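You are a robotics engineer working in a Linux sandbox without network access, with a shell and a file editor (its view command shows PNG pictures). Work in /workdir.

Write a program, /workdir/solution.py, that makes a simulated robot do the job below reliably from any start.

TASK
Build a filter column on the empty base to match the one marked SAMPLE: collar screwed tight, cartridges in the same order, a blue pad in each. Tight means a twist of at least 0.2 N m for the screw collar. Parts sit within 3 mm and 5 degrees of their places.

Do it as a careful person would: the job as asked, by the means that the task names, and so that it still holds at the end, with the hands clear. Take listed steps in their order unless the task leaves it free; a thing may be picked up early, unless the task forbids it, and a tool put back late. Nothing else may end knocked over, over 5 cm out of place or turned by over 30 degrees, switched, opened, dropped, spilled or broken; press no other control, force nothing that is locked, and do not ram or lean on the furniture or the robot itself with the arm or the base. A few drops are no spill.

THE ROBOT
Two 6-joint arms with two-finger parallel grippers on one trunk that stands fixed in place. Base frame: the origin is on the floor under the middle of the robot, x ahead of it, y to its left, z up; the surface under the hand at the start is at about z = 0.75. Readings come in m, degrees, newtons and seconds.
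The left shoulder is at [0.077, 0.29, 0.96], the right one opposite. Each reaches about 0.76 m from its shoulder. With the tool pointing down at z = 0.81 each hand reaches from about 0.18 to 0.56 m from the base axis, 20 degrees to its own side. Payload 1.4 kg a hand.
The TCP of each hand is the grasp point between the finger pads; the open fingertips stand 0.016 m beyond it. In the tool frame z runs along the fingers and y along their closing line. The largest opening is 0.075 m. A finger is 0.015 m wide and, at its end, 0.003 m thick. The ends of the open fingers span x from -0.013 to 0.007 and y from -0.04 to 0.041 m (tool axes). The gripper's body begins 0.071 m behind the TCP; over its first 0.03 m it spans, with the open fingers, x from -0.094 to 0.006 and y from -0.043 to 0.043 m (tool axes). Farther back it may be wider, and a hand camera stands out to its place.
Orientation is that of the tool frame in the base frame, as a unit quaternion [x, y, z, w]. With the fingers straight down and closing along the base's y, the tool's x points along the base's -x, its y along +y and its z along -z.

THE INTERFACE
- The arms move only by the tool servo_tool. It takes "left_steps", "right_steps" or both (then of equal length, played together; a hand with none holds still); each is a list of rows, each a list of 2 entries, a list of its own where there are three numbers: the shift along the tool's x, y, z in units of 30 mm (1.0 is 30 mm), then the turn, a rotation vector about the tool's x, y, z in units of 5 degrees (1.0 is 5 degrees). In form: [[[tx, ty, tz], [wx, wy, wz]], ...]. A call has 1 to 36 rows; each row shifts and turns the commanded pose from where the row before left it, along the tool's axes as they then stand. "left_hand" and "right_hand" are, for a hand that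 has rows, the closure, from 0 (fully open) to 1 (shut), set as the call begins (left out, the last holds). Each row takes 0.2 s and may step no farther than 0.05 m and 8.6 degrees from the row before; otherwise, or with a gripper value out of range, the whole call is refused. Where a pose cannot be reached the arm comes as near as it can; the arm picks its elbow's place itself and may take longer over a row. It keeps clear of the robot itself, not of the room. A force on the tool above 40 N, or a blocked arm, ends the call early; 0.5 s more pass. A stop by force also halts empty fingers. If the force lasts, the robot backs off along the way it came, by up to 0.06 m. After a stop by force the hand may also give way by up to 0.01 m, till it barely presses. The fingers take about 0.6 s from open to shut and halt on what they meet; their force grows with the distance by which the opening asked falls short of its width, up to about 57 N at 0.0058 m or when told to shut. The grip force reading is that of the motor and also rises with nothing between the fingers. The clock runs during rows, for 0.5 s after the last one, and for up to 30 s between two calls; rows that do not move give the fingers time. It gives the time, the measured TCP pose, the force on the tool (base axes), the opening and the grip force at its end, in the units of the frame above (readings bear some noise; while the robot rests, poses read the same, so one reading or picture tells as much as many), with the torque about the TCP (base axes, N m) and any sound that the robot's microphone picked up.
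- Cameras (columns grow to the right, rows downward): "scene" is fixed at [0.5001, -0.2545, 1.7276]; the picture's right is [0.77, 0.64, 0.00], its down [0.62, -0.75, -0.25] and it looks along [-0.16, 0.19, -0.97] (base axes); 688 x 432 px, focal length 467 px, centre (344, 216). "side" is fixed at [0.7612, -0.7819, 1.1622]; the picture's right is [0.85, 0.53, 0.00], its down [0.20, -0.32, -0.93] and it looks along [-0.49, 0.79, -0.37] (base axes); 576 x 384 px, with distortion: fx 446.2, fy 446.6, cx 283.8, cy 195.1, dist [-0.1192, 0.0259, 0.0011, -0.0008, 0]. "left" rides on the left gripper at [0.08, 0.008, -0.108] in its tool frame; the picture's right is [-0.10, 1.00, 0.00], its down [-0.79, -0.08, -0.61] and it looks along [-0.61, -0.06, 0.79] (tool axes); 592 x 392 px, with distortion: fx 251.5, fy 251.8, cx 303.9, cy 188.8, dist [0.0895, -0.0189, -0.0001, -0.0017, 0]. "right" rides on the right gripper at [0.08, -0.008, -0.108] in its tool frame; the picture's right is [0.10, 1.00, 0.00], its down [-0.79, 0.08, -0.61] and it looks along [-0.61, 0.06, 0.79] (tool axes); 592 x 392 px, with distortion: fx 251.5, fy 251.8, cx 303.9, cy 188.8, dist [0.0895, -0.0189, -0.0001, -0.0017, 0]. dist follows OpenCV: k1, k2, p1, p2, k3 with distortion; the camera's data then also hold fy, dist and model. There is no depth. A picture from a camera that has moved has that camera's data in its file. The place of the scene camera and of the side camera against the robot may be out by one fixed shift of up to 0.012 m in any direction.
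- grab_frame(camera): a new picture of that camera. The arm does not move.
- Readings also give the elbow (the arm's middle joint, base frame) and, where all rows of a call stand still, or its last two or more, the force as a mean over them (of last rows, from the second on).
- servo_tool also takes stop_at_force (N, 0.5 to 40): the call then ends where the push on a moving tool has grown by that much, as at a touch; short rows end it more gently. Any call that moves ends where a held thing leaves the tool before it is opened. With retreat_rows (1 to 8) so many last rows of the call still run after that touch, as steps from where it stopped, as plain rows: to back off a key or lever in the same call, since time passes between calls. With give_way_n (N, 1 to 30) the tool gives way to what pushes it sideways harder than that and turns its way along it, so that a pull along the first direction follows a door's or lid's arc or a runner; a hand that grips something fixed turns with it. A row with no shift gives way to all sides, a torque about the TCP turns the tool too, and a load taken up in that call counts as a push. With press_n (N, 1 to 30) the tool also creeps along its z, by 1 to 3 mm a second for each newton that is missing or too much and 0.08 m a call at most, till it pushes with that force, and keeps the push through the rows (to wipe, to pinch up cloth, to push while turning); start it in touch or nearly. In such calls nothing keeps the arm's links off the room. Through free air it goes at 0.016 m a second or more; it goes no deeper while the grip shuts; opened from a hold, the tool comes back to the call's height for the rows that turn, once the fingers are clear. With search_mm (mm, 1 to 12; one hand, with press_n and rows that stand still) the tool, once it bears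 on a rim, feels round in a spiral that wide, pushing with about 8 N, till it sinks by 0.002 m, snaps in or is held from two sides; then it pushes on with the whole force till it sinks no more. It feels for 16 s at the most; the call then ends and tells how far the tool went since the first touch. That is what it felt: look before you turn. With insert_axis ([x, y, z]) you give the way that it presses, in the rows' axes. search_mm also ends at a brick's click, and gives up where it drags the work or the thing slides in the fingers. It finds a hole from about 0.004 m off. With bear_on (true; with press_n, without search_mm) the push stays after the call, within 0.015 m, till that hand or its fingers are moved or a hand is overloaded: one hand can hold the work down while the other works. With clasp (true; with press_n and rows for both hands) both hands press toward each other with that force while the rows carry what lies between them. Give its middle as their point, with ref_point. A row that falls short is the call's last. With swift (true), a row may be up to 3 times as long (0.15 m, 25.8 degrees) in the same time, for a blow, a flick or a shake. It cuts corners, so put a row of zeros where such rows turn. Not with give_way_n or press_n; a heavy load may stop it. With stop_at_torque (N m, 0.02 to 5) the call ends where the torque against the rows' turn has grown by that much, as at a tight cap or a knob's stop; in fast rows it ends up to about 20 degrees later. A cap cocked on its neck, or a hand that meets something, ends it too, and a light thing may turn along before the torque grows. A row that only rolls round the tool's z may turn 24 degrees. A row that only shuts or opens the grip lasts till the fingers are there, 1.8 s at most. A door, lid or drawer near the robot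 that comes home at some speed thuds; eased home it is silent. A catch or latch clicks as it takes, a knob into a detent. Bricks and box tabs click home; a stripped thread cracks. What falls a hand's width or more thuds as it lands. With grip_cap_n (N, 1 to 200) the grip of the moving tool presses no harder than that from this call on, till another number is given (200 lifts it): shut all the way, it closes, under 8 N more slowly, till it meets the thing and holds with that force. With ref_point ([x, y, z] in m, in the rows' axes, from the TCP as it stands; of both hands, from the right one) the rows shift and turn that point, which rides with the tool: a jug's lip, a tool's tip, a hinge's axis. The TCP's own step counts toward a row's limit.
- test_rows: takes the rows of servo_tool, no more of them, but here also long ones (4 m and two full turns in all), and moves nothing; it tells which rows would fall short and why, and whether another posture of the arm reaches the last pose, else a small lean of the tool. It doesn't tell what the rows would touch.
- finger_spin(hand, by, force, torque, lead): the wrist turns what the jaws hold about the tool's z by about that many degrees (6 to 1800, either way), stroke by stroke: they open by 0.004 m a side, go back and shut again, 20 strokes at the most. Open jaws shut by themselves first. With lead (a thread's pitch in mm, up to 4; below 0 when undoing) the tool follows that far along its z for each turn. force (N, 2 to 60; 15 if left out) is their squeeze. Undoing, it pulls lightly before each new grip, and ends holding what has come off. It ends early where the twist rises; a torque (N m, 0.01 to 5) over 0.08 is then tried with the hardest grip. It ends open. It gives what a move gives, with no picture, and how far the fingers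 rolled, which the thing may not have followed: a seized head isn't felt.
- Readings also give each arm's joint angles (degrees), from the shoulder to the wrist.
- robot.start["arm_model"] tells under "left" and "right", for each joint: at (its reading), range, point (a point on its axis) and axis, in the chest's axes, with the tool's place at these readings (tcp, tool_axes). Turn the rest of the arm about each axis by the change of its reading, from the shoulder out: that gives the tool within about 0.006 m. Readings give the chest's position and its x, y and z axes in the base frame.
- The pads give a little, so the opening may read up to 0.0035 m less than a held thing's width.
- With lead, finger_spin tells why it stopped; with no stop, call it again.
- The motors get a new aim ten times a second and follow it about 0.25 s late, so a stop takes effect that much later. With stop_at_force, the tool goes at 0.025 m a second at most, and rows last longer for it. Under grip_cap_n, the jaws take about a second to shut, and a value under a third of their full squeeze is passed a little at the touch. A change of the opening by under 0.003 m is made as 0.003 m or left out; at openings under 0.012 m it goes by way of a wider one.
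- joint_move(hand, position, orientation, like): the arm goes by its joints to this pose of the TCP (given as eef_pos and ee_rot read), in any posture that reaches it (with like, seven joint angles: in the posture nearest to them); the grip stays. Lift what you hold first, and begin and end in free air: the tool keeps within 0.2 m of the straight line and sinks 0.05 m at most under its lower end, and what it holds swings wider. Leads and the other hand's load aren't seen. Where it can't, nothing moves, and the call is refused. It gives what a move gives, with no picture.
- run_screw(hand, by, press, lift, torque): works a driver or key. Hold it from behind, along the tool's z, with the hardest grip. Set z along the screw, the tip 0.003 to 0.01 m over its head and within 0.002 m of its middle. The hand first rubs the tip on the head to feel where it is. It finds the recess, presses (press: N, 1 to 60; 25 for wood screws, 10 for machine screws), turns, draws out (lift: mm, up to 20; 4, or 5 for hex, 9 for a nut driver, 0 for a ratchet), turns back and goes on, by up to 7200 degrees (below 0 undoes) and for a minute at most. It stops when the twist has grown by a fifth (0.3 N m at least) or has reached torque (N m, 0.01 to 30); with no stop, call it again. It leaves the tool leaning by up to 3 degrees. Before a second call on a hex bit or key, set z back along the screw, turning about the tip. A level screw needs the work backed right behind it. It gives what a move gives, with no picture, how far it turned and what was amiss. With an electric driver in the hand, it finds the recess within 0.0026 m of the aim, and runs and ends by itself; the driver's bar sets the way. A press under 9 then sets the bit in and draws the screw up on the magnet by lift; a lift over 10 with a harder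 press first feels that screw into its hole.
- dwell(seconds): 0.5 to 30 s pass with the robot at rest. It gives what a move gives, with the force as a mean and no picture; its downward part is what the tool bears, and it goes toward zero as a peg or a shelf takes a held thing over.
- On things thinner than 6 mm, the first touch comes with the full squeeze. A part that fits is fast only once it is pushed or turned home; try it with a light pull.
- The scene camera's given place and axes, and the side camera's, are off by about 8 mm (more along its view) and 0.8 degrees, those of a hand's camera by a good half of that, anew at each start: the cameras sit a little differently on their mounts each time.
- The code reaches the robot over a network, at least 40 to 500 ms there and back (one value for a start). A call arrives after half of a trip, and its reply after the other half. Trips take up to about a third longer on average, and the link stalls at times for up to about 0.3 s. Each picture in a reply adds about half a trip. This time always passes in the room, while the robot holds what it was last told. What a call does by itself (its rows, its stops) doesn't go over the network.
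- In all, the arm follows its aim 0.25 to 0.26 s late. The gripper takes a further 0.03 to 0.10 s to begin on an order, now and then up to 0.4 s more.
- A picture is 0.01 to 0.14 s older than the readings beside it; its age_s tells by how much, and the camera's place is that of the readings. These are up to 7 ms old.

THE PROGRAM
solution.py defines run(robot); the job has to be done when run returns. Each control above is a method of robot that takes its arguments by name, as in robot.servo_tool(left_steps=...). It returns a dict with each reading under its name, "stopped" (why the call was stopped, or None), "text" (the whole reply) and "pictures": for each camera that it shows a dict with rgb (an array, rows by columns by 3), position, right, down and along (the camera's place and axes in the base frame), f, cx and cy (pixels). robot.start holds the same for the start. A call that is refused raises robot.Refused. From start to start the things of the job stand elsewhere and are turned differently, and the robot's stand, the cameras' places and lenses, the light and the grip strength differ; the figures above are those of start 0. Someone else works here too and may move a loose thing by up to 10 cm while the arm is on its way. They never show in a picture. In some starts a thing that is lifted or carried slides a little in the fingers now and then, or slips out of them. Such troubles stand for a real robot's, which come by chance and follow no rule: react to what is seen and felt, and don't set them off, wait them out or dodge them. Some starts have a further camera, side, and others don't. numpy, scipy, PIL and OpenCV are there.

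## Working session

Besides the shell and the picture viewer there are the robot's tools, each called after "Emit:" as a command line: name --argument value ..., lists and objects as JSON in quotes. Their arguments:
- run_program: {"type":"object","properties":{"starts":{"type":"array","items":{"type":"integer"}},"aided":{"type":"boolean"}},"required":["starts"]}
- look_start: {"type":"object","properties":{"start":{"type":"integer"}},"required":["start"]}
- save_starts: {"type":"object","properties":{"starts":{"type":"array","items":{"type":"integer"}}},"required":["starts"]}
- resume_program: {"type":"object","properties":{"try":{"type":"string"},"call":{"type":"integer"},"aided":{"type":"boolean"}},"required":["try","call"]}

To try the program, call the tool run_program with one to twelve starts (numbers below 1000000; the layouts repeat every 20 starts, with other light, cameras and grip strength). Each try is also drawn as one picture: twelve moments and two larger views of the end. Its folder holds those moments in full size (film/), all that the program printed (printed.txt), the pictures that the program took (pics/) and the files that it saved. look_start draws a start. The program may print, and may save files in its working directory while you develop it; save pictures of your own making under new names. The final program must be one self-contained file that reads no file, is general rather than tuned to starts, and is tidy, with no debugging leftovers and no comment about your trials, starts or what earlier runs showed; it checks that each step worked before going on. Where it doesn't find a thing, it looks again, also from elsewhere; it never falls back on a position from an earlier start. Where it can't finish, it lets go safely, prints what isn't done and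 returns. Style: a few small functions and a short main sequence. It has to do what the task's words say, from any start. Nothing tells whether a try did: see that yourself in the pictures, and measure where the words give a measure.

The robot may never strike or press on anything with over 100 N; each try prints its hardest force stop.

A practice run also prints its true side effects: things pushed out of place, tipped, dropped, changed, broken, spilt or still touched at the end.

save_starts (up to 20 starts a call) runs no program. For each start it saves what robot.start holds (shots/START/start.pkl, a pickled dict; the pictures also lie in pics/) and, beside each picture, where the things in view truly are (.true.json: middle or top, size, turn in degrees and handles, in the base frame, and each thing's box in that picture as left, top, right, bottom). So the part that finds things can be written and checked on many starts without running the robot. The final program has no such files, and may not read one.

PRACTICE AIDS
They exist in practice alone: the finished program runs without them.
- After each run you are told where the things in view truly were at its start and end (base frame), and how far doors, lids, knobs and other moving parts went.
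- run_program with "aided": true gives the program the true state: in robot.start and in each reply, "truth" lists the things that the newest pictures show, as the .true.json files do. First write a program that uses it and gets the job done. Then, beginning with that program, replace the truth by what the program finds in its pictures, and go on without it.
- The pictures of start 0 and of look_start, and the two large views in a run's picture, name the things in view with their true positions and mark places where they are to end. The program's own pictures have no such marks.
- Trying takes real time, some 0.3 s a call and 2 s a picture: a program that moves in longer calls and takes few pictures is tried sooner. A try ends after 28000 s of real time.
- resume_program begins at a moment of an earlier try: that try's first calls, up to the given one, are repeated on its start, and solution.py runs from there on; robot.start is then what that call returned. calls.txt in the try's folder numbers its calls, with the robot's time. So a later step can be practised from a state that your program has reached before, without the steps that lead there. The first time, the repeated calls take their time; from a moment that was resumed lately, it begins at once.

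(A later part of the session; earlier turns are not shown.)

```bash
cd /workdir/dev; cat core.py
```

```text
import cv2
import numpy as np
from scipy.spatial import cKDTree
from scipy.spatial.transform import Rotation

TABLE = 0.75
HANDS = ("right", "left")
UP = np.array([0.0, 0.0, 1.0])
STILL = [[0, 0, 0], [0, 0, 0]]


class Trouble(Exception):
    """A step that went wrong and may be tried again."""


class Failure(Exception):
    """A step that cannot be done."""


# ---------------------------------------------------------------- geometry

def turn(vector):
    return Rotation.from_rotvec(vector).as_matrix()


def turn_of(matrix):
    return Rotation.from_matrix(matrix.reshape(-1, 3, 3)).as_rotvec().reshape(matrix.shape[:-1])


def pose(rotation=np.eye(3), position=(0, 0, 0)):
    T = np.eye(4)
    T[:3, :3], T[:3, 3] = rotation, position
    return T


def apply(T, points):
    return points @ np.swapaxes(T[..., :3, :3], -1, -2) + (T[:3, 3] if T.ndim == 2 else T[..., None, :3, 3])


def nudged(T, change):
    """T shifted by change[:3] and turned about its own origin by change[3:], in base axes."""
    return pose(turn(change[3:]) @ T[:3, :3], T[:3, 3] + change[:3])


def raised(T, height):
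    return pose(T[:3, :3], T[:3, 3] + height * UP)


def offset(T, start):
    """The change that takes start to T."""
    relative = T[..., :3, :3] @ np.swapaxes(start[..., :3, :3], -1, -2)
    return np.concatenate([T[..., :3, 3] - start[..., :3, 3], turn_of(relative)], -1)


def cross_matrix(v):
    return np.cross(np.eye(3), v[..., None, :])


def tool_axes(yaw, pitch):
    """Fingers down, leaning by pitch toward the heading yaw (degrees); they close level."""
    return turn(np.radians([0, 0, yaw])) @ turn(np.radians([0, -pitch, 0])) @ np.diag([-1.0, 1.0, -1.0])


def eased(count):
    """Shares of a way, in count steps that begin and end gently."""
    share = np.arange(1, count + 1) / count
    return share ** 2 * (3 - 2 * share)


def peak_shift(before, at, after):
    return 0.5 * (after - before) / np.maximum(2 * at - after - before, 1e-9)


# ---------------------------------------------------------------- pictures

class View:
    """A picture and the pose of its camera (x right, y down, z along)."""

    def __init__(self, picture):
        self.rgb = np.ascontiguousarray(picture["rgb"])
        axes = np.array([picture["right"], picture["down"], picture["along"]]).T
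        self.given = self.T = pose(Rotation.from_matrix(axes).as_matrix(), picture["position"])
        self.f = np.array([picture["f"], picture.get("fy", picture["f"])], float)
        self.centre = np.array([picture["cx"], picture["cy"]], float)
        self.dist = np.array(picture.get("dist", np.zeros(5)), float)
        self.edges, self.shown, self.corners = {}, np.ones(self.rgb.shape[:2], np.float32), None

    def hide(self, points):
        """Leaves out the part of the picture that the hull of these points covers."""
        cv2.fillConvexPoly(self.shown, cv2.convexHull(self.project(points).round().astype(np.int32)), 0)

    def project(self, points):
        """Pixels of points; those behind or far beside the camera land outside the picture."""
        local = (points - self.T[:3, 3]) @ self.T[:3, :3]
        x, y = (np.clip(local[..., i] / np.maximum(local[..., 2], 1e-4), -1.4, 1.4) for i in (0, 1))
        k1, k2, p1, p2, k3 = self.dist
        r2 = x * x + y * y
        gain = 1 + r2 * (k1 + r2 * (k2 + r2 * k3))
        bent = [x * gain + 2 * p1 * x * y + p2 * (r2 + 2 * x * x), y * gain + p1 * (r2 + 2 * y * y) + 2 * p2 * x * y]
        return np.stack(bent, -1) * self.f + self.centre

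    def rays(self, pixels):
        normal = ((pixels - self.centre) / self.f).reshape(-1, 1, 2)
        straight = cv2.undistortPointsIter(normal, np.eye(3), self.dist, None, None, (3, 20, 1e-7))[:, 0]
        return np.c_[straight, np.ones(len(straight))]

    def inside(self, pixels, margin=1):
        return ((pixels > margin) & (pixels < np.array(self.rgb.shape[1::-1]) - 1 - margin)).all(-1)


def sample(image, pixels):
    flat = pixels.reshape(-1, pixels.shape[-2], 2).astype(np.float32)
    parts = [cv2.remap(image, flat[i:i + 30000], None, cv2.INTER_LINEAR) for i in range(0, len(flat), 30000)]
    return np.concatenate(parts).reshape(pixels.shape[:-1] + image.shape[2:])


def on_table(T, rays, height=TABLE):
    way = rays @ T[:3, :3].T
    return T[:3, 3] + way * ((height - T[2, 3]) / np.minimum(way[:, 2:], -1e-3))


def from_above(view, reach, step):
    """A grid of points on the table around the camera, their colours in the view, and which of them it shows."""
    low = np.maximum(view.T[:2, 3] - reach, [0.2, -0.9])
    high = np.maximum(np.minimum(view.T[:2, 3] + reach, [1.1, 0.6]), low + 0.05)
    x, y = np.meshgrid(np.arange(low[0], high[0], step), np.arange(low[1], high[1], step), indexing="ij")
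    points = np.stack([x, y, np.full_like(x, TABLE)], -1)
    pixels = view.project(points)
    return points, sample(view.rgb.astype(np.float32), pixels), view.inside(pixels)


def cloth_corners(view, reach):
    """Rays to the points where the triangles of the table cloth meet."""
    step = 0.0012
    points, colours, seen = from_above(view, reach, step)
    x, y, grey = points[..., 0], points[..., 1], cv2.cvtColor(colours, cv2.COLOR_RGB2GRAY)
    seen = cv2.erode(seen.astype(np.uint8), np.ones((15, 15)), borderValue=0) > 0
    u, v = np.mgrid[-11:12, -11:12]
    ring = (u * u + v * v) * np.exp(-(u * u + v * v) / 28.0)
    ring, angle = ring / ring.sum(), 3 * np.arctan2(u, v)
    mean, square, cos, sin = (cv2.filter2D(image, -1, kernel) for image, kernel in (
        (grey, ring), (grey * grey, ring), (grey, ring * np.cos(angle)), (grey, ring * np.sin(angle))))
    score = 2 * (cos ** 2 + sin ** 2) / (np.maximum(square - mean ** 2, 0) + 25)
    i, j = np.nonzero(seen & (score > 0.6) & (score == cv2.dilate(score, np.ones((9, 9)))))
    if not len(i):
        return np.zeros((0, 3))
    points = np.c_[x[i, j] + step * peak_shift(score[i - 1, j], score[i, j], score[i + 1, j]),
                   y[i, j] + step * peak_shift(score[i, j - 1], score[i, j], score[i, j + 1]), np.full(len(i), TABLE)]
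    local = apply(np.linalg.inv(view.T), points)
    return local / local[:, 2:]


def corner_errors(T, rays, points):
    """Misfit of rays and table points in units of its noise, and its derivatives by the camera's pose."""
    way = points - T[:3, 3]
    local = way @ T[:3, :3]
    normal = local[:, :2] / local[:, 2:]
    slope = np.concatenate([np.tile(np.eye(2), (len(way), 1, 1)), -normal[..., None]], 2) / local[:, 2, None, None]
    slope = slope @ T[:3, :3].T
    noise = 0.0003 ** 2 * slope[..., :2] @ np.swapaxes(slope[..., :2], 1, 2) + 0.0006 ** 2 * np.eye(2)
    whiten = np.linalg.inv(np.linalg.cholesky(noise))
    error = (whiten @ (normal - rays[:, :2])[..., None])[..., 0]
    return error, whiten @ np.concatenate([-slope, slope @ cross_matrix(way)], 2)


def softened(error, slope):
    """Errors and derivatives as flat least squares terms, with little weight on outliers."""
    weight = 1 / np.sqrt(1 + (error ** 2).sum(1) / 4)
    return (error * weight[:, None]).ravel(), (slope * weight[:, None, None]).reshape(-1, slope.shape[-1])


def match_corners(guess, spread, rays, corners):
    """Pairs rays with the map's corners. The cloth repeats, but its waviness tells the repeats apart."""
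    tree, prior, hits = cKDTree(corners), np.linalg.inv(spread), on_table(guess, rays)
    company = (np.minimum(cKDTree(hits).query_ball_point(hits, 0.045, return_length=True), 7)
               + 0.6 * np.minimum(tree.query_ball_point(hits, 0.06, return_length=True), 14))
    seed = np.argmin(np.linalg.norm(hits - guess[:3, 3], axis=1) - 0.03 * company)
    order = np.argsort(np.linalg.norm(hits - hits[seed], axis=1))
    vague = np.sqrt(np.diag(spread)[:3].max()) > 0.004 or np.sqrt(np.diag(spread)[3:].max()) > 0.015

    def improved(T, i, j, soft=True):
        for _ in range(2):
            error, slope = corner_errors(T, rays[i], corners[j])
            error, slope = softened(error, slope) if soft else (error.ravel(), slope.reshape(-1, 6))
            T = nudged(T, -np.linalg.solve(slope.T @ slope + prior, slope.T @ error + prior @ offset(T, guess)))
        return T

    found = []
    for start in tree.query_ball_point(hits[seed], 0.07) if vague else [None]:
        T = guess if start is None else improved(guess, [seed], [start], soft=False)
        for count in (5, 9, 16, 30, 60, 120, 999, 999):
            distance, j = tree.query(on_table(T, rays[order[:count]]))
            i, j = order[:count][distance < 0.008], j[distance < 0.008]
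            T = improved(T, i, j) if len(i) > 1 else T
        if len(i) >= 10:
            found.append((np.exp(-(corner_errors(T, rays[i], corners[j])[0] ** 2).sum(1) / 4).sum(), T, i, j))
    if not found:
        return None
    score, T, i, j = max(found, key=lambda entry: entry[0])
    rivals = [other[0] for other in found if np.linalg.norm(other[1][:3, 3] - T[:3, 3]) > 0.01]
    rival = max(rivals, default=np.inf if not vague else 0)
    sure = score > 0.55 * len(i) and (not rivals or score > 1.35 * rival) or score > max(0.3 * len(i), 1.6 * rival, 20)
    return (T, i, j) if sure else None


class Calibration:
    """A Kalman filter over the errors of the scene camera and of both arms, fed by sights of the cloth."""

    SLACK = np.array([0.0005] * 3 + [0.0015] * 3)
    DOUBT = np.diag([0.01] * 3 + [0.04] * 3) ** 2

    def __init__(self):
        arm = np.r_[np.radians([0.6, 0.8, 0.8, 2.5, 2.5, 2.5]),            # joint zeros
                    [0.002] * 3, np.radians([1.0, 1.0, 0.3]),               # the arm's foot
                    np.radians([0.0, 0.1, 0.1, 0.5, 0.5, 0.5]) + 1e-6,      # sag for each N m
                    np.radians([0.15] * 6),                                 # play
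                    [0.004] * 3, np.radians([0.5] * 3)]                     # camera mount
        self.x = np.zeros(66)
        self.spread = np.diag(np.r_[[0.012] * 3, np.radians([1.0] * 3), arm, arm] ** 2)
        self.slot = {"right": slice(6, 36), "left": slice(36, 66)}
        self.scene = self.rays = None
        self.surprise = 0  # dbg

    def map_from(self, scene):
        self.scene, self.rays = scene, scene.corners

    def scene_pose(self, change=0):
        return nudged(self.scene.given, self.x[:6] + change)

    def absorb(self, design, error, gate=np.inf):
        """The update for whitened errors that change with x by design, unless they are beyond belief."""
        weight = np.linalg.inv(design @ self.spread @ design.T + np.eye(len(error)))
        self.surprise = error @ weight @ error  # dbg
        if error @ weight @ error > gate:
            return False
        gain = self.spread @ design.T @ weight
        self.x -= gain @ error
        self.spread = self.spread - gain @ design @ self.spread
        self.spread = (self.spread + self.spread.T) / 2
        return True

    def fix_map(self):
        self.absorb(np.eye(6, 66) * 1e5, np.zeros(6))

    def refit(self, view):
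        """Sets an earlier view right on the map as it is now."""
        match = match_corners(view.T, self.DOUBT, view.corners, on_table(self.scene_pose(), self.rays))
        view.T = match[0] if match else view.T

    def locate(self, arm, view):
        """Sets the true pose of a hand camera's view and learns from it. False if the cloth did not tell."""
        view.T, by_arm = arm.camera_pose(view)
        design = np.zeros((12, 66))
        design[:6, self.slot[arm.name]], design[6:, :6] = by_arm, np.eye(6)
        slack = np.diag(self.SLACK ** 2)
        rays = view.corners = cloth_corners(view, min(0.7, 4 * (view.T[2, 3] - TABLE)))
        corners = on_table(self.scene_pose(), self.rays)
        spread = design[:6] @ self.spread @ design[:6].T + 4 * slack + self.spread[:6, :6]
        if len(rays) < 10:
            return False
        match = match_corners(view.T, spread, rays, corners) or match_corners(view.T, spread + self.DOUBT, rays, corners)
        if match is None:
            return False
        T, i, j = match
        error, slope = corner_errors(T, rays[i], corners[j])
        moves = np.stack([on_table(self.scene_pose(1e-4 * e), self.rays[j]) - corners[j] for e in np.eye(6)], -1) / 1e-4
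        error, slope = softened(error, np.concatenate([slope, -slope[..., :3] @ moves], 2))
        basis, slope = np.linalg.qr(slope)
        error = basis.T @ error - slope[:, :6] @ offset(T, view.T)
        whiten = np.linalg.inv(np.linalg.cholesky(np.eye(12) + slope[:, :6] @ slack @ slope[:, :6].T))
        before = self.x.copy()
        if not self.absorb(whiten @ slope @ design, whiten @ error, gate=60):
            view.T = T
            return True
        change = design @ (self.x - before)
        rest = -slack @ slope[:, :6].T @ whiten.T @ whiten @ (error + slope @ change)
        view.T = nudged(view.T, change[:6] + rest)
        return True


# ---------------------------------------------------------------- arms

class Arm:
    """One arm. Joint vectors q are true angles; `aim` and `reading` are angles as the motors count them."""

    JOINTS = [0, 1, 3, 4, 5, 6]
    STIFFNESS = np.array([80, 80, 80, 10, 10, 10])
    DEAD = np.radians([1.1, 0.8, 0.75])

    def __init__(self, robot, name, calibration):
        self.robot, self.name, self.calibration = robot, name, calibration
        start, model = robot.start, robot.start["arm_model"][name]
        chest = pose(Rotation.from_matrix(np.array(start["chest axes"]).T).as_matrix(), start["chest position"])
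        self.axes = np.array(model["axis"])[self.JOINTS] @ chest[:3, :3].T
        self.axes /= np.linalg.norm(self.axes, axis=1, keepdims=True)
        self.points = apply(chest, np.array(model["point"])[self.JOINTS])
        self.home = np.radians(model["at"])[self.JOINTS]
        self.limits = np.radians(model["range"])[self.JOINTS].T
        self.tool = chest @ pose(Rotation.from_matrix(np.array(model["tool_axes"]).T).as_matrix(), model["tcp"])
        self.reading = self.aim = self.home
        self.strain, self.rest = np.zeros(6), np.eye(4)
        self.held = self.hold = None
        self.middles = []
        self.take(start)
        self.mount = np.linalg.inv(self.tool) @ View(start["pictures"][name]).given
        self.mounts = [self.mount]

    # kinematics

    def forward(self, q):
        """The tool's pose, its Jacobian and a point on each joint's axis."""
        T, axes, points = np.broadcast_to(np.eye(4), q.shape[:-1] + (4, 4)), [], []
        for i, (axis, point) in enumerate(zip(self.axes, self.points)):
            axes.append(T[..., :3, :3] @ axis)
            points.append(T[..., :3, :3] @ point + T[..., :3, 3])
            twist, angle = np.zeros((4, 4)), (q[..., i] - self.home[i])[..., None, None]
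            twist[:3, :3], twist[:3, 3] = cross_matrix(axis), np.cross(point, axis)
            T = T @ (np.eye(4) + np.sin(angle) * twist + (1 - np.cos(angle)) * twist @ twist)
        T, axes, points = T @ self.tool, np.stack(axes, -2), np.stack(points, -2)
        jacobian = np.concatenate([np.cross(axes, T[..., None, :3, 3] - points), axes], -1)
        return T, np.swapaxes(jacobian, -1, -2), points

    def inverse(self, T, q):
        """Joint angles for the poses T, and whether they reach them."""
        q, weight = np.broadcast_to(q, T.shape[:-2] + (6,)), np.array([1, 1, 1, 0.2, 0.2, 0.2])
        for _ in range(20):
            reached, jacobian, _ = self.forward(q)
            error, jacobian = offset(T, reached) * weight, jacobian * weight[:, None]
            if np.abs(error).max() < 1e-6:
                break
            across = np.swapaxes(jacobian, -1, -2)
            step = np.linalg.solve(across @ jacobian + 1e-5 * np.eye(6), across @ error[..., None])[..., 0]
            q = np.clip(q + step / np.maximum(1, np.abs(step).max(-1, keepdims=True) / 0.4), *self.limits)
        return q, np.abs(error).max(-1) < 2e-4

    # the calibrated model

    @property
    def errors(self):
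        return self.calibration.x[self.calibration.slot[self.name]].reshape(5, 6)

    def foot(self):
        return self.rest @ nudged(pose(position=self.points[0]), self.errors[1]) @ pose(position=-self.points[0])

    def weight_torque(self, q):
        T, jacobian, p = self.forward(q)
        masses = ((1.4, (p[..., 1, :] + p[..., 2, :]) / 2, 2), (1.0, (p[..., 2, :] + p[..., 3, :]) / 2, 3),
                  (0.7, p[..., 4, :], 4), (0.9, (T @ [-0.044, 0, -0.11, 1])[..., :3], 6))
        axes = np.swapaxes(jacobian[..., 3:, :], -1, -2)
        return sum((np.cross(at[..., None, :] - p, -9.81 * kg * UP) * axes).sum(-1) * (np.arange(6) < carriers)
                   for kg, at, carriers in masses)

    def friction(self, q):
        """How far each joint's aim has to lead it before it moves."""
        return np.radians([0.35, 0.55, 1.25, 1.05, 0.72, 0.72] + np.abs(self.weight_torque(q)) * [0, 0.095, 0, 0, 0, 0])

    def bend(self, q, drive):
        """True angles less read ones; drive is the way each joint was last pushed."""
        return self.errors[0] + self.errors[2] * self.weight_torque(q) + self.errors[3] * drive

    @property
    def drive(self):
        return np.tanh(2 * (self.aim - self.reading) / self.friction(self.reading))

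    @property
    def q(self):
        return self.reading + self.bend(self.reading, self.drive)

    def pose_at(self, q):
        return self.foot() @ self.forward(q)[0]

    def joints_for(self, T, q=None):
        if q is None:
            wrist = (T @ [-0.044, 0, -0.22, 1])[..., :3] - self.points[0]
            q = np.zeros(T.shape[:-2] + (6,)) + np.radians([0, -10, 80, 50, 90, 0])
            q[..., 0] = np.arctan2(wrist[..., 1], wrist[..., 0]) * np.sign(self.axes[0, 2])
        return self.inverse(np.linalg.inv(self.foot()) @ T, q)

    @property
    def T(self):
        return self.pose_at(self.q)

    @property
    def middle(self):
        """Where along the closing line the camera sees the things that the fingers have centred."""
        return np.median(self.middles) if self.middles else 0.0

    @property
    def lens(self):
        """The camera's true pose in the tool frame."""
        return nudged(self.mount, self.errors[4])

    def camera_pose(self, view):
        """The expected pose of the camera that took the view, and its derivatives by this arm's errors."""
        reading = self.inverse(view.given @ np.linalg.inv(self.mount), self.reading)[0]
        tool, jacobian, _ = self.forward(reading + self.bend(reading, self.drive))
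        T = self.foot() @ tool @ self.lens

        def lever(origin):
            return np.block([[np.eye(3), cross_matrix(origin - T[:3, 3])], [np.zeros((3, 3)), np.eye(3)]])

        joints = lever((self.foot() @ tool)[:3, 3]) @ np.kron(np.eye(2), self.foot()[:3, :3]) @ jacobian
        return T, np.hstack([joints, lever(self.points[0]), joints * self.weight_torque(reading), joints * self.drive,
                             np.kron(np.eye(2), (self.foot() @ tool)[:3, :3])])

    # the controls

    def take(self, reply):
        self.reply = reply
        T = pose(Rotation.from_quat(reply[self.name + "_ee_rot"]).as_matrix(), reply[self.name + "_eef_pos"])
        angles = np.radians(reply[self.name + "_joint angles"])[self.JOINTS]
        reached, slope, _ = self.forward(angles)
        weight = np.array([20, 20, 20, 1, 1, 1])
        self.reading = angles + np.linalg.solve(slope.T * weight @ slope + np.eye(6), slope.T * weight @ offset(T, reached))
        self.gap = reply[self.name + "_finger_gap"]

    def rows(self, aims):
        T = self.forward(np.vstack([self.aim, aims]))[0]
        steps = np.linalg.inv(T[:-1]) @ T[1:]
        return np.stack([steps[:, :3, 3] / 0.03, np.degrees(turn_of(steps[:, :3, :3])) / 5], 1).tolist()

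    def strides(self, path):
        """The steps of a path in units of a brisk row."""
        T = self.forward(path)[0]
        steps = offset(T[1:], T[:-1])
        return np.max([np.linalg.norm(steps[:, :3], axis=1) / 0.035, np.linalg.norm(steps[:, 3:], axis=1) / 0.1,
                       np.abs(np.diff(path, axis=0)).max(1) / 0.1], 0)

    def send(self, aims, opening=None, **options):
        """Plays motor aims as rows; returns why it stopped early, if it did."""
        if opening is not None:
            options[self.name + "_hand"] = float(np.clip(1 - opening / 0.075, 0, 1))
        ends = np.vstack([self.aim, aims])
        counts = np.ceil(self.strides(ends) / 1.25 + 1e-9).astype(int)
        aims = np.vstack([np.linspace(a, b, count + 1)[1:] for a, b, count in zip(ends, ends[1:], counts)])
        for first in range(0, len(aims), 36):
            part = aims[first:first + 36]
            self.take(self.robot.servo_tool(**{self.name + "_steps": self.rows(part)}, **options))
            self.aim = part[-1]
            if self.reply["stopped"]:
                self.aim, self.strain = self.reading, np.zeros(6)
                return self.reply["stopped"]
        return None

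    def insist(self, aims, opening=None, **options):
        stopped = self.send(aims, opening, **options)
        if stopped:
            raise Trouble(f"the {self.name} arm was stopped: {stopped}")

    def sync(self):
        """Sets the robot's aim to where the arm is. Rows alone let it drift from the aim that is kept here."""
        T, like = self.forward(self.reading)[0], np.insert(np.degrees(self.reading), 2, 0)
        aim, turned = self.reading, Rotation.from_matrix(T[:3, :3]).as_quat()
        try:
            self.take(self.robot.joint_move(hand=self.name, position=T[:3, 3].tolist(), orientation=turned.tolist(), like=like.tolist()))
        except self.robot.Refused:
            note('  sync refused')  # dbg
            return
        note('  sync', np.degrees(self.reading - aim), self.reply['stopped']) if np.abs(self.reading - aim).max() > 0.005 else 0  # dbg
        self.aim, self.strain = aim, np.zeros(6)

    def aims_for(self, path, share=0.9):
        """Motor aims for a path of true angles: each joint is led by as much as its friction holds it back."""
        path, anchor, leads = np.asarray(path), self.q, []
        friction = self.friction(path)
        lead = np.clip(self.aim - self.strain - self.reading, -0.7 * friction[0], 0.7 * friction[0])
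        for q, band in zip(path, friction):
            moved = np.abs(q - anchor) > np.radians(0.04)
            lead, anchor = np.where(moved, np.sign(q - anchor) * share * band, lead), np.where(moved, q, anchor)
            leads.append(lead)
        return path - self.bend(path, np.tanh(2 * np.array(leads) / friction)) + leads

    def paced(self, curve):
        """Rows along a finely sampled curve of joint vectors."""
        gone = np.r_[0, np.cumsum(self.strides(curve))]
        return np.stack([np.interp(gone[-1] * eased(int(1.5 * gone[-1]) + 3), gone, joint) for joint in curve.T], 1)

    def sweep(self, goal):
        """A path that is straight in joint space."""
        return self.paced(np.linspace(self.q, goal, 20))

    def through(self, poses):
        """The path that takes the tool through these poses."""
        path, reached = self.joints_for(np.array(poses), self.q)
        if not reached.all():
            raise Trouble(f"the {self.name} arm cannot reach there")
        return path

    def line(self, T, step=0.006):
        """A path that takes the tool straight to T."""
        here = self.T
        change = offset(T, here)
        count = int(max(np.linalg.norm(change[:3]) / step, np.linalg.norm(change[3:]) / (4 * step))) + 3
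        return self.through([nudged(here, change * share) for share in eased(count)])

    def follow(self, path, opening=None):
        self.insist(self.aims_for(path), opening)

    def jacobian_at(self, point, q):
        """How a point of the tool and the tool's turn follow the joints."""
        T, jacobian, _ = self.forward(q)
        lever = cross_matrix(T[..., :3, :3] @ point)
        return np.concatenate([jacobian[..., :3, :] - lever @ jacobian[..., 3:, :], jacobian[..., 3:, :]], -2)

    def wrist_step(self, T, point):
        """The wrist's share of the way that takes a point of the tool to where it is at T; the shoulder does the rest."""
        error = np.r_[apply(T, point) - apply(self.T, point), offset(T, self.T)[3:]]
        slope = self.jacobian_at(point, self.q)[:, [1, 3, 4, 5]]
        weight, cost = 1 / np.array([0.0002] * 3 + [0.03] * 3), 1 / np.radians([90, 3, 2, 1])
        step = np.linalg.solve(slope.T * weight ** 2 @ slope + np.diag(cost ** 2), slope.T * weight ** 2 @ error)
        return step[1:], np.linalg.norm(error[:2] - slope[:2, 0] * error[2] / slope[2, 0])

    def kick(self, step, boost):
        """Turns the wrist joints by a small step. A brief overshoot of the aim does that without their sticking and jumping."""
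        size = np.abs(step)
        kick = np.sign(step) * np.minimum(self.DEAD + boost + np.minimum(2 * size, size + 0.02), 0.07) * (size > 0.001)
        rest, band = self.reading.copy(), 0.7 * self.friction(self.reading)[1]
        rest[1] += np.clip(self.aim[1] - rest[1], -band, band)
        self.insist([rest + np.r_[0, 0, 0, kick], rest + np.r_[0, 0, 0, step]])

    def lift(self, height, point):
        """Raises or lowers the shoulder's aim by that much at the point, and lets the other joints rest."""
        step = height / self.jacobian_at(point, self.q)[2, 1]
        way, aim = np.sign(step), self.reading.copy()
        aim[1] += step + way * max(way * (self.aim[1] - aim[1]), 0.75 * self.friction(aim)[1])
        self.insist(np.linspace(self.aim, aim, 3 + int(abs(height) / 0.004))[1:])

    def descend(self, T, point, depth=0.0, slack=0.0005, touch=0.002):
        """Takes a point of the tool down to where it is at T, and on by depth, or till it bears on something.

        Above the height touch the wrist keeps it within slack of its way. Returns how high over its place it ends.
        """
        def height(q=None):
            return (apply(self.pose_at(self.q if q is None else q), point) - apply(T, point))[2]

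        if height() < 0.005 and self.wrist_step(T, point)[1] > 2 * slack:
            self.lift(0.008 - height(), point)
        kicks, boost, free, gliding, heights = 0, np.zeros(3), self.q, self.friction(self.reading)[1], []
        for _ in range(60):
            before, (step, miss) = self.q, self.wrist_step(T, point)
            if height() > touch and miss > slack * (1 + kicks / 10):
                self.kick(step, boost)
                boost = np.where((np.abs(step) > 0.002) & ((self.q - before)[3:] * step < 0.3 * step ** 2), boost + 0.004, 0.5 * boost)
                kicks, free = kicks + 1, self.q
                continue
            given_way = height() - height(np.r_[free[0], before[1], free[2:]])
            straining = self.aim[1] - self.reading[1] - gliding
            note('   d', round(height() * 1000, 1), round(miss * 1000, 1), round(given_way * 1000, 1), np.degrees(self.aim - self.reading)[1].round(2), kicks)  # dbg
            bearing = max(given_way / 0.002, straining / np.radians(1.1))
            heights.append(height())
            stalled = len(heights) > 6 and heights[-7] - heights[-1] < 0.001
            if height() < 0.0007 - depth or bearing > (1 if height() < 0.003 else 1.8) or stalled:
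                break
            self.lift(-np.clip(0.6 * (height() + depth), 0.0015, 0.0025 if height() < 0.008 else 0.004), point)
            if self.q[1] - before[1] > 0.003:
                gliding = self.aim[1] - self.reading[1]
            free = self.q if height() > 0.003 else free
        return height()

    def press(self, path, point, force, share=0.8):
        """Follows a path while a point of the tool comes to bear down with force, or as much of it as the wrist stands."""
        aims = self.aims_for(path, share)
        give = -self.jacobian_at(point, np.asarray(path))[:, 2] / self.STIFFNESS
        strain = give * min(force, np.radians(13) / np.abs(give).max())
        ramp = np.minimum(np.arange(1, len(aims) + 1) / 4, 1)[:, None]
        strain = ramp * strain + (1 - ramp) * self.strain
        self.strain = strain[-1]
        self.insist(aims + strain)

    def relax(self):
        self.strain = np.zeros(6)
        self.insist(np.linspace(self.aim, self.reading, 3 + int(np.abs(self.aim - self.reading).max() / 0.04))[1:])

    def grip(self, opening, squeeze=60):
        self.send([self.aim] * (6 if squeeze < 8 else 3), opening, grip_cap_n=squeeze)

    def look(self):
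        view = View(self.robot.grab_frame(camera=self.name)["pictures"][self.name])
        self.mounts.append(np.linalg.inv(self.forward(self.reading)[0]) @ view.given)
        self.mount = nudged(self.mount, np.median(offset(np.array(self.mounts), self.mount), 0))
        self.rest = np.eye(4)
        view.located = self.calibration.locate(self, view)
        self.rest = view.T @ np.linalg.inv(self.camera_pose(view)[0])
        view.tool = view.T @ np.linalg.inv(self.lens)
        return view
```

```bash
cd /workdir/dev; cat fit.py find.py plan.py
```

```text
from core import *

# ---------------------------------------------------------------- the round parts

class Kind:
    """The shape and colour of a round part. Lengths are in mm from the middle of its underside.

    solids: the cylinders (radius, top) that cover it.
    rings: its circular edges (radius, height, the side that shows: 1 near, -1 far, 0 both).
    walls: its straight flanks (radius, height, radius, height).
    face, tint: a circle (radius, height) on it, and the least and most brightness and blueness there.
    grip: width, height of the fingertips, length of finger that overlaps, squeeze (N).
    sink: how deep it enters the part below.
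    least: the score from which its outline counts as seen by a hand's camera.
    """

    def __init__(self, name, solids, rings, walls, face, tint, grip=None, sink=0, least=0.8):
        self.name, self.rings, self.walls, self.face, self.tint, self.least = name, rings, walls, face, tint, least
        self.pattern = 9 if tint[1][0] > 0 else 0.4
        self.solids, self.sink = np.array(solids) / 1000, sink / 1000
        self.radius, self.height = self.solids.max(0)
        if grip:
            self.width, self.tips, self.overlap = np.array(grip[:3]) / 1000
            self.squeeze = grip[3]


BLUE, WHITE = ((0.2, 0.9), (0.2, 0.7)), ((0.75, 2.0), (-0.07, 0.09))
COLLAR = Kind("collar", [(29, 14), (21, 22)],
              [(20.7, 21.7, 0), (18.3, 21.4, -1), (28.6, 13.8, 0), (29, 1, 1), (11.5, 14, 1), (11.5, 11, -1), (21, 14, 1), (18.2, 14, -1)],
              [(29, 1, 29, 13)], (25, 14), BLUE, (58, 3, 6, 50), 6, 1.35)
CARTRIDGE = Kind("cartridge", [(21, 44)],
                 [(20.7, 43.6, 0), (18.8, 43.6, 0), (21, 13.7, 1), (20.7, 8, 1), (17.8, 0.3, 1), (16.8, 26, -1)],
                 [(21, 9, 21, 43), (21, 8.5, 21, 13.5), (17.8, 1, 17.8, 5)], (5, 26), ((0.0, 1.2), (-0.16, 0.07)), (42, 16, 12, 40), 8)
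PAD = Kind("pad", [(17.5, 8)], [(17.5, 8, 0), (17.5, 0, 1)], [(17.5, 1, 17.5, 7)], (10, 8), ((0.45, 1.2), (0.1, 0.42)), (35, 3, 3, 4), 18, 1.4)
HOPPER = Kind("hopper", [(29, 38)], [(28.8, 37.7, 0), (27, 37.7, 0), (17.8, 0.3, 1)],
              [(29, 26, 29, 37), (20.7, 9, 28.5, 23.5)], (23, 36), ((0.1, 0.9), (0.2, 0.7)), (58, 21, 9, 25), 8, 1.8)
COVER = Kind("cover", [(29, 9), (8, 24)], [(28.8, 8.5, -1), (29, 6, 1), (7.3, 23.8, 0), (7.5, 9, 1)],
             [(7.5, 10, 7.5, 23)], (17, 9), WHITE, (15, 12, 6, 30), 6, 0.95)
STACK = [(COLLAR, 46), (CARTRIDGE, 60), (CARTRIDGE, 96), (CARTRIDGE, 132), (CARTRIDGE, 168), (HOPPER, 204), (COVER, 236)]


def column_of(count):
    """The base with the lowest count parts of the stack on it."""
    solids, rings, walls = [(52, 10), (26, 56)], [(50.7, 10, 0), (51.8, 8.5, 1), (52, 1.5, 1), (25.3, 10, 0)], [(25.4, 12, 25.4, 46)]
    if not count:
        rings += [(26, 49, 1), (26, 53, 1), (25, 56.3, -1)]
    for level, (kind, z) in enumerate(STACK[:count], 1):
        solids += [(1000 * radius, 1000 * top + z) for radius, top in kind.solids]
        rings += [(r, h + z, side if level == count else 1) for r, h, side in kind.rings if level == count or r > 20]
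        walls += [(r0, z0 + z, r1, z1 + z) for r0, z0, r1, z1 in kind.walls]
    return Kind("column", solids, rings, walls, (39, 10), ((0.3, 1.6), (-0.08, 0.12)))


SAMPLE = column_of(len(STACK))
SAMPLE.solids[0] = 0.056, 0.045


class Thing:
    def __init__(self, kind, position):
        self.kind, self.T = kind, pose(position=position)
        self.colour, self.score, self.seen_from, self.doubts = None, 0, np.inf, 0

    @property
    def found(self):
        return np.isfinite(self.position).all()

    @property
    def position(self):
        return self.T[:3, 3]


def circle(radius, height, count=12):
    angle = np.arange(count) * 2 * np.pi / count
    return np.c_[radius * np.cos(angle), radius * np.sin(angle), np.full(count, height)]


def outline(kind, eye):
    """Points on the outline of a part as seen from eye, and the outline's direction there, in the part's frame."""
    points, along = [], []
    for radius, height, side in kind.rings:
        openness = 1 if side > 0 else np.clip(3 * abs(eye[2] - height / 1000) / np.linalg.norm(eye), 0.25, 1)
        out = circle(1, 0, int(3 * radius * openness))
        out = out[side * (out @ eye - radius / 1000) >= 0]
        points.append((out * radius + height * UP) / 1000)
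        along.append(np.cross(UP, out))
    for r0, z0, r1, z1 in kind.walls:
        spread = np.arccos(np.clip((r0 + (1000 * eye[2] - z0) * (r1 - r0) / (z1 - z0)) / (1000 * np.hypot(*eye[:2])), -1, 1))
        for angle in np.arctan2(eye[1], eye[0]) + np.array([-spread, spread]):
            out = np.array([np.cos(angle), np.sin(angle), 0])
            ends = (out * r0 + z0 * UP) / 1000, (out * r1 + z1 * UP) / 1000
            points.append(np.linspace(*ends, int((z1 - z0) / 2) + 1))
            along.append(np.tile(ends[1] - ends[0], (len(points[-1]), 1)))
    along = np.vstack(along)
    return np.vstack(points), along / np.linalg.norm(along, axis=1, keepdims=True)


def edge_field(rgb, blur):
    """How clearly an edge runs through each pixel, as a vector at twice the angle of its normal."""
    image = cv2.GaussianBlur(np.log(rgb.astype(np.float32) + 20), (0, 0), blur)
    grey = image.mean(2, keepdims=True)
    field = 0
    for channels, floor in ((grey, 0.02), (image - grey, 0.015)):
        gx, gy = (cv2.Scharr(channels, -1, *d, scale=1 / 32).reshape(channels.shape) for d in ((1, 0), (0, 1)))
        xx, yy, xy = (gx * gx).sum(2), (gy * gy).sum(2), (gx * gy).sum(2)
        field = field + np.dstack([xx - yy, 2 * xy]) / (cv2.GaussianBlur(xx + yy, (0, 0), 2.5 * blur) + (floor / blur) ** 2)[..., None]
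    return field


def outline_scores(view, kind, T, changes, blur):
    """How well the picture's edges follow the part's outline, for each small change of its pose T."""
    if blur not in view.edges:
        view.edges[blur] = edge_field(view.rgb, blur)
    points, along = outline(kind, apply(np.linalg.inv(T), view.T[:3, 3]))
    points, along = points @ T[:3, :3].T, along @ T[:3, :3].T
    way = view.project(T[:3, 3] + points + 0.001 * along) - view.project(T[:3, 3] + points)
    double = 2 * np.arctan2(way[:, 1], way[:, 0])
    moved = T[:3, 3] + changes[:, None, :3] + points @ np.swapaxes(turn(changes[:, 3:]), 1, 2)
    pixels = view.project(moved)
    field, shown = sample(view.edges[blur], pixels), sample(view.shown, pixels)
    return -(shown * (field[..., 0] * np.cos(double) + field[..., 1] * np.sin(double))).sum(1) / np.maximum(shown.sum(1), 0.5 * len(points))


def fit_outline(views, kind, T, spread, pull=0.0):
    """The pose near T whose outline fits the views best, and its score. The rows of spread span the freedom."""
    random, spread = np.random.default_rng(0), np.asarray(spread)
    best, shape = np.zeros(len(spread)), np.eye(len(spread))
    for count, blur in [(1500, 1.6), (400, 1.6)] + [(250, 0.8)] * 6:
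        tries = np.vstack([best, best + random.normal(size=(count, len(best))) @ shape.T])
        score = np.mean([outline_scores(view, kind, nudged(T, best @ spread), (tries - best) @ spread, blur) for view in views], 0)
        order = np.argsort(pull * (tries ** 2).sum(1) - score)[:12]
        best, value = tries[order[0]], score[order[0]]
        near = tries[order] - best
        shape = np.linalg.cholesky(near.T @ near / 12 + 0.04 * shape @ shape.T)
    return nudged(T, best @ spread), value
from fit import *

# ---------------------------------------------------------------- finding things

GRID = 0.002
FLOOR = np.eye(6)[:2]


def tint_of(colours):
    """Brightness, blueness and greenness of colours that are given as shares of white."""
    r, g, b = np.moveaxis(colours, -1, 0)
    return np.stack([(r + g + b) / 3, (b - r) / (r + g + b + 0.2), (2 * g - r - b) / (r + g + b + 0.2)], -1)


def colour_name(tint, dark):
    bright, blue, green = tint
    return "yellow" if blue < -0.16 else "green" if green > 0.1 else "black" if bright < dark else "white"


def around(image, radius, width=None):
    """The mean of a map over a disc, or over a ring of that width, about each of its points."""
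    size = int(radius / GRID) + 3
    distance = GRID * np.hypot(*np.mgrid[-size:size + 1, -size:size + 1])
    kernel = (distance <= radius) if width is None else (np.abs(distance - radius) <= width / 2)
    return cv2.filter2D(image.astype(np.float32), -1, kernel / kernel.sum())


class Chart:
    """A view laid flat on the table: where it shows the cloth, and its colours against the cloth's white."""

    def __init__(self, view):
        self.view, self.eye = view, view.T[:3, 3]
        self.points, colours, self.seen = from_above(view, min(1.0, 2.6 * (self.eye[2] - TABLE)), GRID)
        self.seen &= sample(view.shown, view.project(self.points)) > 0.9
        marks = np.zeros(self.seen.shape)
        marks[self.cells(on_table(view.T, view.corners))] = 1
        self.cloth = around(marks, 0.018) > 1e-4
        colours = cv2.GaussianBlur(colours, (0, 0), 1.0)
        grey = colours.mean(2)
        mean = around(grey, 0.009)
        spread = np.sqrt(np.maximum(around(grey * grey, 0.009) - mean ** 2, 0))
        near = around(marks, 0.012) > 1e-4
        self.white = self.spread_out(colours, near & (grey > mean + 0.8 * spread))
        self.pattern = spread / (self.spread_out(spread[..., None], near)[..., 0] + 1)
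        self.tint = tint_of(colours / (self.white + 1))

    @staticmethod
    def spread_out(values, known):
        weighted = np.dstack([values * known[..., None], known]).astype(np.float32)
        weighted = cv2.blur(cv2.blur(weighted, (35, 35)), (35, 35)) + 0.01 * weighted.mean((0, 1)) + 1e-9
        return weighted[..., :-1] / weighted[..., -1:]

    def cells(self, points):
        """Where points appear in the chart, held within its border."""
        flat = self.eye + (points - self.eye) * (self.eye[2] - TABLE) / np.maximum(self.eye[2] - points[..., 2:], 1e-3)
        index = np.clip((flat - self.points[0, 0])[..., :2] / GRID, 0, np.array(self.seen.shape) - 1).round().astype(int)
        return index[..., 0], index[..., 1]

    def blot(self, thing):
        """Leaves out what a thing covers."""
        for radius, top in thing.kind.solids:
            corners = apply(thing.T, np.vstack([circle(radius + 0.003, z) for z in (max(top - 0.05, 0), top)]))
            hull = cv2.convexHull(np.stack(self.cells(corners)[::-1], -1).astype(np.int32))
            self.seen &= cv2.fillConvexPoly(np.ones(self.seen.shape, np.uint8), hull, 0) > 0

    def bare(self, thing):
        """Whether plain cloth shows where the thing should be."""
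        cells = self.cells(thing.position + circle(0.004, min(thing.kind.height, 0.026), 4))
        within = all(0 < index.min() and index.max() < size - 1 for index, size in zip(cells, self.seen.shape))
        return within and self.seen[cells].all() and self.cloth[cells].all() and self.pattern[cells].min() > 0.75

    def candidates(self, kind):
        """Places on the table where a part of this kind would match the colours, each with its outline's score."""
        radius, height = np.array(kind.face) / 1000
        if self.eye[2] < TABLE + height + 0.04:
            return []
        scale = (self.eye[2] - TABLE) / (self.eye[2] - TABLE - height)
        low, high = np.array(kind.tint).T
        match = self.seen & ((self.tint[..., :2] > low) & (self.tint[..., :2] < high)).all(2)
        match &= (self.pattern < kind.pattern) & (self.tint[..., 2] < 0.1)
        good = around(match, radius * scale, 0.004) > (0.35 if kind.name == "column" else 0.75)
        good &= around(match, (kind.radius + 0.012) * scale, 0.004) < 0.3
        places = self.eye + (self.points[good] - self.eye) / scale - height * UP
        places = places[places[:, 0] < 0.78]
        places = places[around(self.cloth, kind.radius + 0.025, 0.02)[self.cells(places)] > 0.3]
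        found = []
        tiles = (places[:, :2] // 0.05) @ [1, 1000]
        for tile in np.unique(tiles):
            here = places[tiles == tile]
            changes = np.c_[here - here.mean(0), np.zeros((len(here), 3))]
            scores = outline_scores(self.view, kind, pose(position=here.mean(0)), changes, 0.8 if self.eye[2] > 1.4 else 1.6)
            found.append((scores.max(), Thing(kind, here[scores.argmax()])))
        return found

    def detect(self, kinds, least=0.5):
        found = []
        for score, thing in sorted(sum(map(self.candidates, kinds), []), key=lambda entry: -entry[0]):
            apart = all(np.linalg.norm(thing.position - other.position) > 0.9 * (thing.kind.radius + other.kind.radius) for other in found)
            if score > least and apart:
                thing.score, thing.seen_from = score, np.linalg.norm(thing.position - self.eye)
                found.append(thing)
        return found

    def band(self, position):
        """The tint of the band of the cartridge there, or None if the view does not show it well."""
        toward = self.eye - position
        out = circle(1, 0, 72)
        facing = 0.021 * out[out @ toward > 0.35 * np.hypot(*toward[:2])]
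        pixels = self.view.project(position + np.vstack([facing + z * UP for z in (0.0095, 0.011, 0.0125)]))
        if np.linalg.norm(toward) > 0.34 or toward[2] > 2.2 * np.hypot(*toward[:2]) or sample(self.view.shown, pixels).mean() < 0.9:
            return None
        bright, blue, green = tint_of(sample(self.view.rgb, pixels) / self.white[self.cells(np.r_[position[:2], TABLE])]).T
        return np.array([np.percentile(bright, 25), np.median(blue), np.percentile(green, 70)])

    def colour(self, cartridge):
        """The colour of a loose cartridge. Its filling tells black from white better than the lettered band does."""
        band = self.band(cartridge.position)
        if band is not None:
            band[0] = min(band[0], np.median(self.tint[self.cells(cartridge.position + circle(0.006, 0.026))][:, 0]))
            note('   band', cartridge.position, band, colour_name(band, 0.36))  # dbg
            return colour_name(band, 0.36)
        return None
from find import *

# ---------------------------------------------------------------- keeping clear

OPEN = 0.075
PARK = np.radians([-50, -10, 125, 45, 90, 0])
YAWS, PITCHES = np.arange(-170, 171, 10), np.arange(15, 56, 5)


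def hand_shape(opening):
    """Balls (x, y, z, radius) that cover the fingers, the gripper's body and its camera, in the tool frame."""
    finger = [(7, 3, 16), (-5, 3, 16), (8, 7, 0), (-18, 7, 0), (8, 12, -20), (-37, 12, -20), (8, 22, -42),
              (-30, 22, -42), (-62, 22, -42), (8, 38, -62), (-45, 38, -62), (-100, 38, -60)]
    balls = [(x, side * (500 * opening + y), z, 0) for x, thickness, z in finger for y in (0, thickness) for side in (-1, 1)]
    balls += [(x, y, -82, 22) for x in (-14, -76) for y in (-24, 24)] + [(-44, 0, -125, 50), (-44, 0, -175, 48)]
    balls += [(45, 0, -122, 8)] + [(88, y, -120, 16) for y in (-20, 20)]
    return np.array(balls) / 1000


def shape_of(arm):
    """Balls that cover the hand and what it holds."""
    if arm.held is None:
        return hand_shape(arm.gap)
    points = np.vstack([circle(arm.held.kind.radius, z, 8) for z in (0, arm.held.kind.height)])
    return np.vstack([hand_shape(arm.gap), np.c_[apply(arm.hold, points), np.zeros(16)]])


def clearance(arm, q, balls, things, dip=0.0):
    """For each joint vector, the least distance of the balls and the forearm from the things, the table, the
    robot's stand and the space high over the table's far side. The fingers may come nearer to the table by dip."""
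    T, _, joints = arm.forward(q)
    share = np.linspace(0, 1, 6)[:, None]
    forearm = joints[..., 2:3, :] * share + joints[..., 3:4, :] * (1 - share)
    x, y, z = np.moveaxis(apply(arm.foot(), np.concatenate([apply(T, balls[:, :3]), forearm, joints[..., 4:5, :]], -2)), -1, 0)
    radii = np.r_[balls[:, 3], [0.042] * 7]
    distance = np.minimum(np.maximum(x - 0.17, z - 0.925), np.maximum(z - TABLE + dip * (radii == 0), 0.25 - x))
    distance = np.minimum(distance, np.maximum(0.62 - x, 1.22 - z))
    for thing in things:
        radial = np.hypot(x - thing.position[0], y - thing.position[1])
        for radius, top in thing.kind.solids:
            beside, above = radial - radius, z - thing.position[2] - top
            distance = np.minimum(distance, np.where((beside > 0) & (above > 0), np.hypot(beside, above), np.maximum(beside, above)))
    return (distance - radii).min(-1)


def route(arm, goal, things):
    """A smooth path in joint space to goal that keeps clear of the things and keeps a held part about upright."""
    start, balls, random = arm.q, shape_of(arm), np.random.default_rng(0)
    ends = clearance(arm, np.array([start, goal]), balls, things)
    t = np.linspace(0, 1, 201)[:, None]
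    blend = np.hstack([(1 - t) ** 3, 3 * t * (1 - t) ** 2, 3 * t * t * (1 - t), t ** 3])
    for margin, count in ((0.05, 80), (0.03, 300), (0.015, 600)):
        bends = random.normal(size=(count, 2, 6)) * np.linspace(0, 0.8, count)[:, None, None] * [1, 1, 1, 0.3, 0.3, 0.3]
        bends[..., 3] -= bends[..., 1] + bends[..., 2]
        bends[::2, 1] = bends[::2, 0]
        for bend in bends:
            handles = np.linspace(start, goal, 4)
            handles[1:3] = np.clip(handles[1:3] + bend, arm.limits[0] + 0.03, arm.limits[1] - 0.03)
            curve = blend @ handles
            T = arm.forward(curve[::5])[0]
            if arm.held and (T @ arm.hold)[:, 2, 2].min() < 0.88:
                continue
            gone = [np.linalg.norm(T[:, :3, 3] - T[end, :3, 3], axis=1) for end in (0, -1)]
            needed = np.minimum(margin, np.minimum(ends[0] + 8 * margin * gone[0], ends[1] + 8 * margin * gone[1]) - 0.003)
            if (clearance(arm, curve[::5], balls, things) > needed).all():
                return arm.paced(curve)
    raise Trouble(f"the {arm.name} arm has no clear way")


# ---------------------------------------------------------------- choosing how to stand the hand

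def hold_of(kind, pitch):
    """The pose in the tool frame of an upright part that is gripped at this pitch."""
    axes, lean = tool_axes(0, pitch).T, np.radians(pitch)
    height = kind.tips + kind.overlap * np.cos(lean) + 0.005 * np.sin(lean)
    return pose(axes, [0.002, 0, 0.016 - kind.overlap] - height * axes[:, 2])


def pitch_of(hold):
    return np.degrees(np.arctan2(-hold[0, 2], -hold[2, 2]))


def tool_at(hold, position, yaw):
    """The tool's pose that stands the held part upright at position, with the hand heading toward yaw."""
    return pose(turn(np.radians([0, 0, yaw])), position) @ np.linalg.inv(hold)


def opening_for(kind):
    return min(OPEN, kind.width + 0.025)


def stance_costs(arm, holds, position, opening, things, rises=(0,)):
    """For each hold and yaw, how awkward it is to have the part at position and at the rises above; inf if impossible."""
    T = np.array([[tool_at(hold, position, yaw) for yaw in YAWS] for hold in holds])
    cost, q = np.zeros(T.shape[:2]), None
    for rise in rises:
        q, reached = arm.joints_for(pose(position=rise * UP) @ T, q)
        _, _, elbow, nod, swing, roll = np.moveaxis(np.degrees(q), -1, 0)
        spare = np.min([0.65 * (elbow - 34), 86 - np.abs(nod), 72 - np.abs(swing - 90), 112 - np.abs(roll), 165 - elbow], 0)
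        room = clearance(arm, q, hand_shape(opening), things, dip=0.03)
        awkward = np.maximum(1 - spare / 15, 0) ** 2 * 4 + np.maximum(1 - room / 0.022, 0) ** 2 * 8
        awkward += ((swing - 90) / 60) ** 2 + (roll / 90) ** 2
        cost = np.maximum(cost, np.where(reached & (spare > 0) & (room > 0.003), awkward, np.inf))
    return cost


def best_carry(arms, kind, source, target, things):
    """The cost, the arm, the hold and the yaw for taking a part from source to target."""
    holds, choices = [hold_of(kind, pitch) for pitch in PITCHES], []
    others = [thing for thing in things if np.linalg.norm(thing.position - source) > 0.001]
    around_target = [thing for thing in others if np.linalg.norm((thing.position - target)[:2]) > 0.001]
    for rank, arm in enumerate(arms):
        taking = stance_costs(arm, holds, source, opening_for(kind), others, (0, 0.05))
        setting = stance_costs(arm, holds, target, opening_for(kind), around_target, (0, 0.04))
        cost = taking + (1.5 * setting.min(1) + (PITCHES / 35) ** 2)[:, None] + rank
        i, j = np.unravel_index(cost.argmin(), cost.shape)
        choices.append((cost[i, j], arm, holds[i], YAWS[j]))
    return min(choices, key=lambda choice: choice[0])


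def vantage(arm, point, things, yaw=None, pitch=15, distances=(0.21, 0.27), rise=20):
    """A pose of the tool from which the hand's camera sees point beyond the fingers, rise degrees off the picture's middle."""
    sight = np.array([0, -np.sin(np.radians(rise)), np.cos(np.radians(rise))])
    holds = [pose(tool_axes(0, lean).T, apply(arm.lens, distance * sight)) for distance in distances for lean in PITCHES]
    cost = stance_costs(arm, holds, point, OPEN, things) + 0.5 * np.repeat(np.arange(len(distances)), len(PITCHES))[:, None]
    cost += np.tile(np.abs(PITCHES - pitch) / 8, len(distances))[:, None] + (0 if yaw is None else np.abs(YAWS - yaw) / 25)
    i, j = np.unravel_index(cost.argmin(), cost.shape)
    if np.isinf(cost[i, j]):
        raise Trouble(f"the {arm.name} hand has no place to look from")
    return tool_at(holds[i], point, YAWS[j])
```

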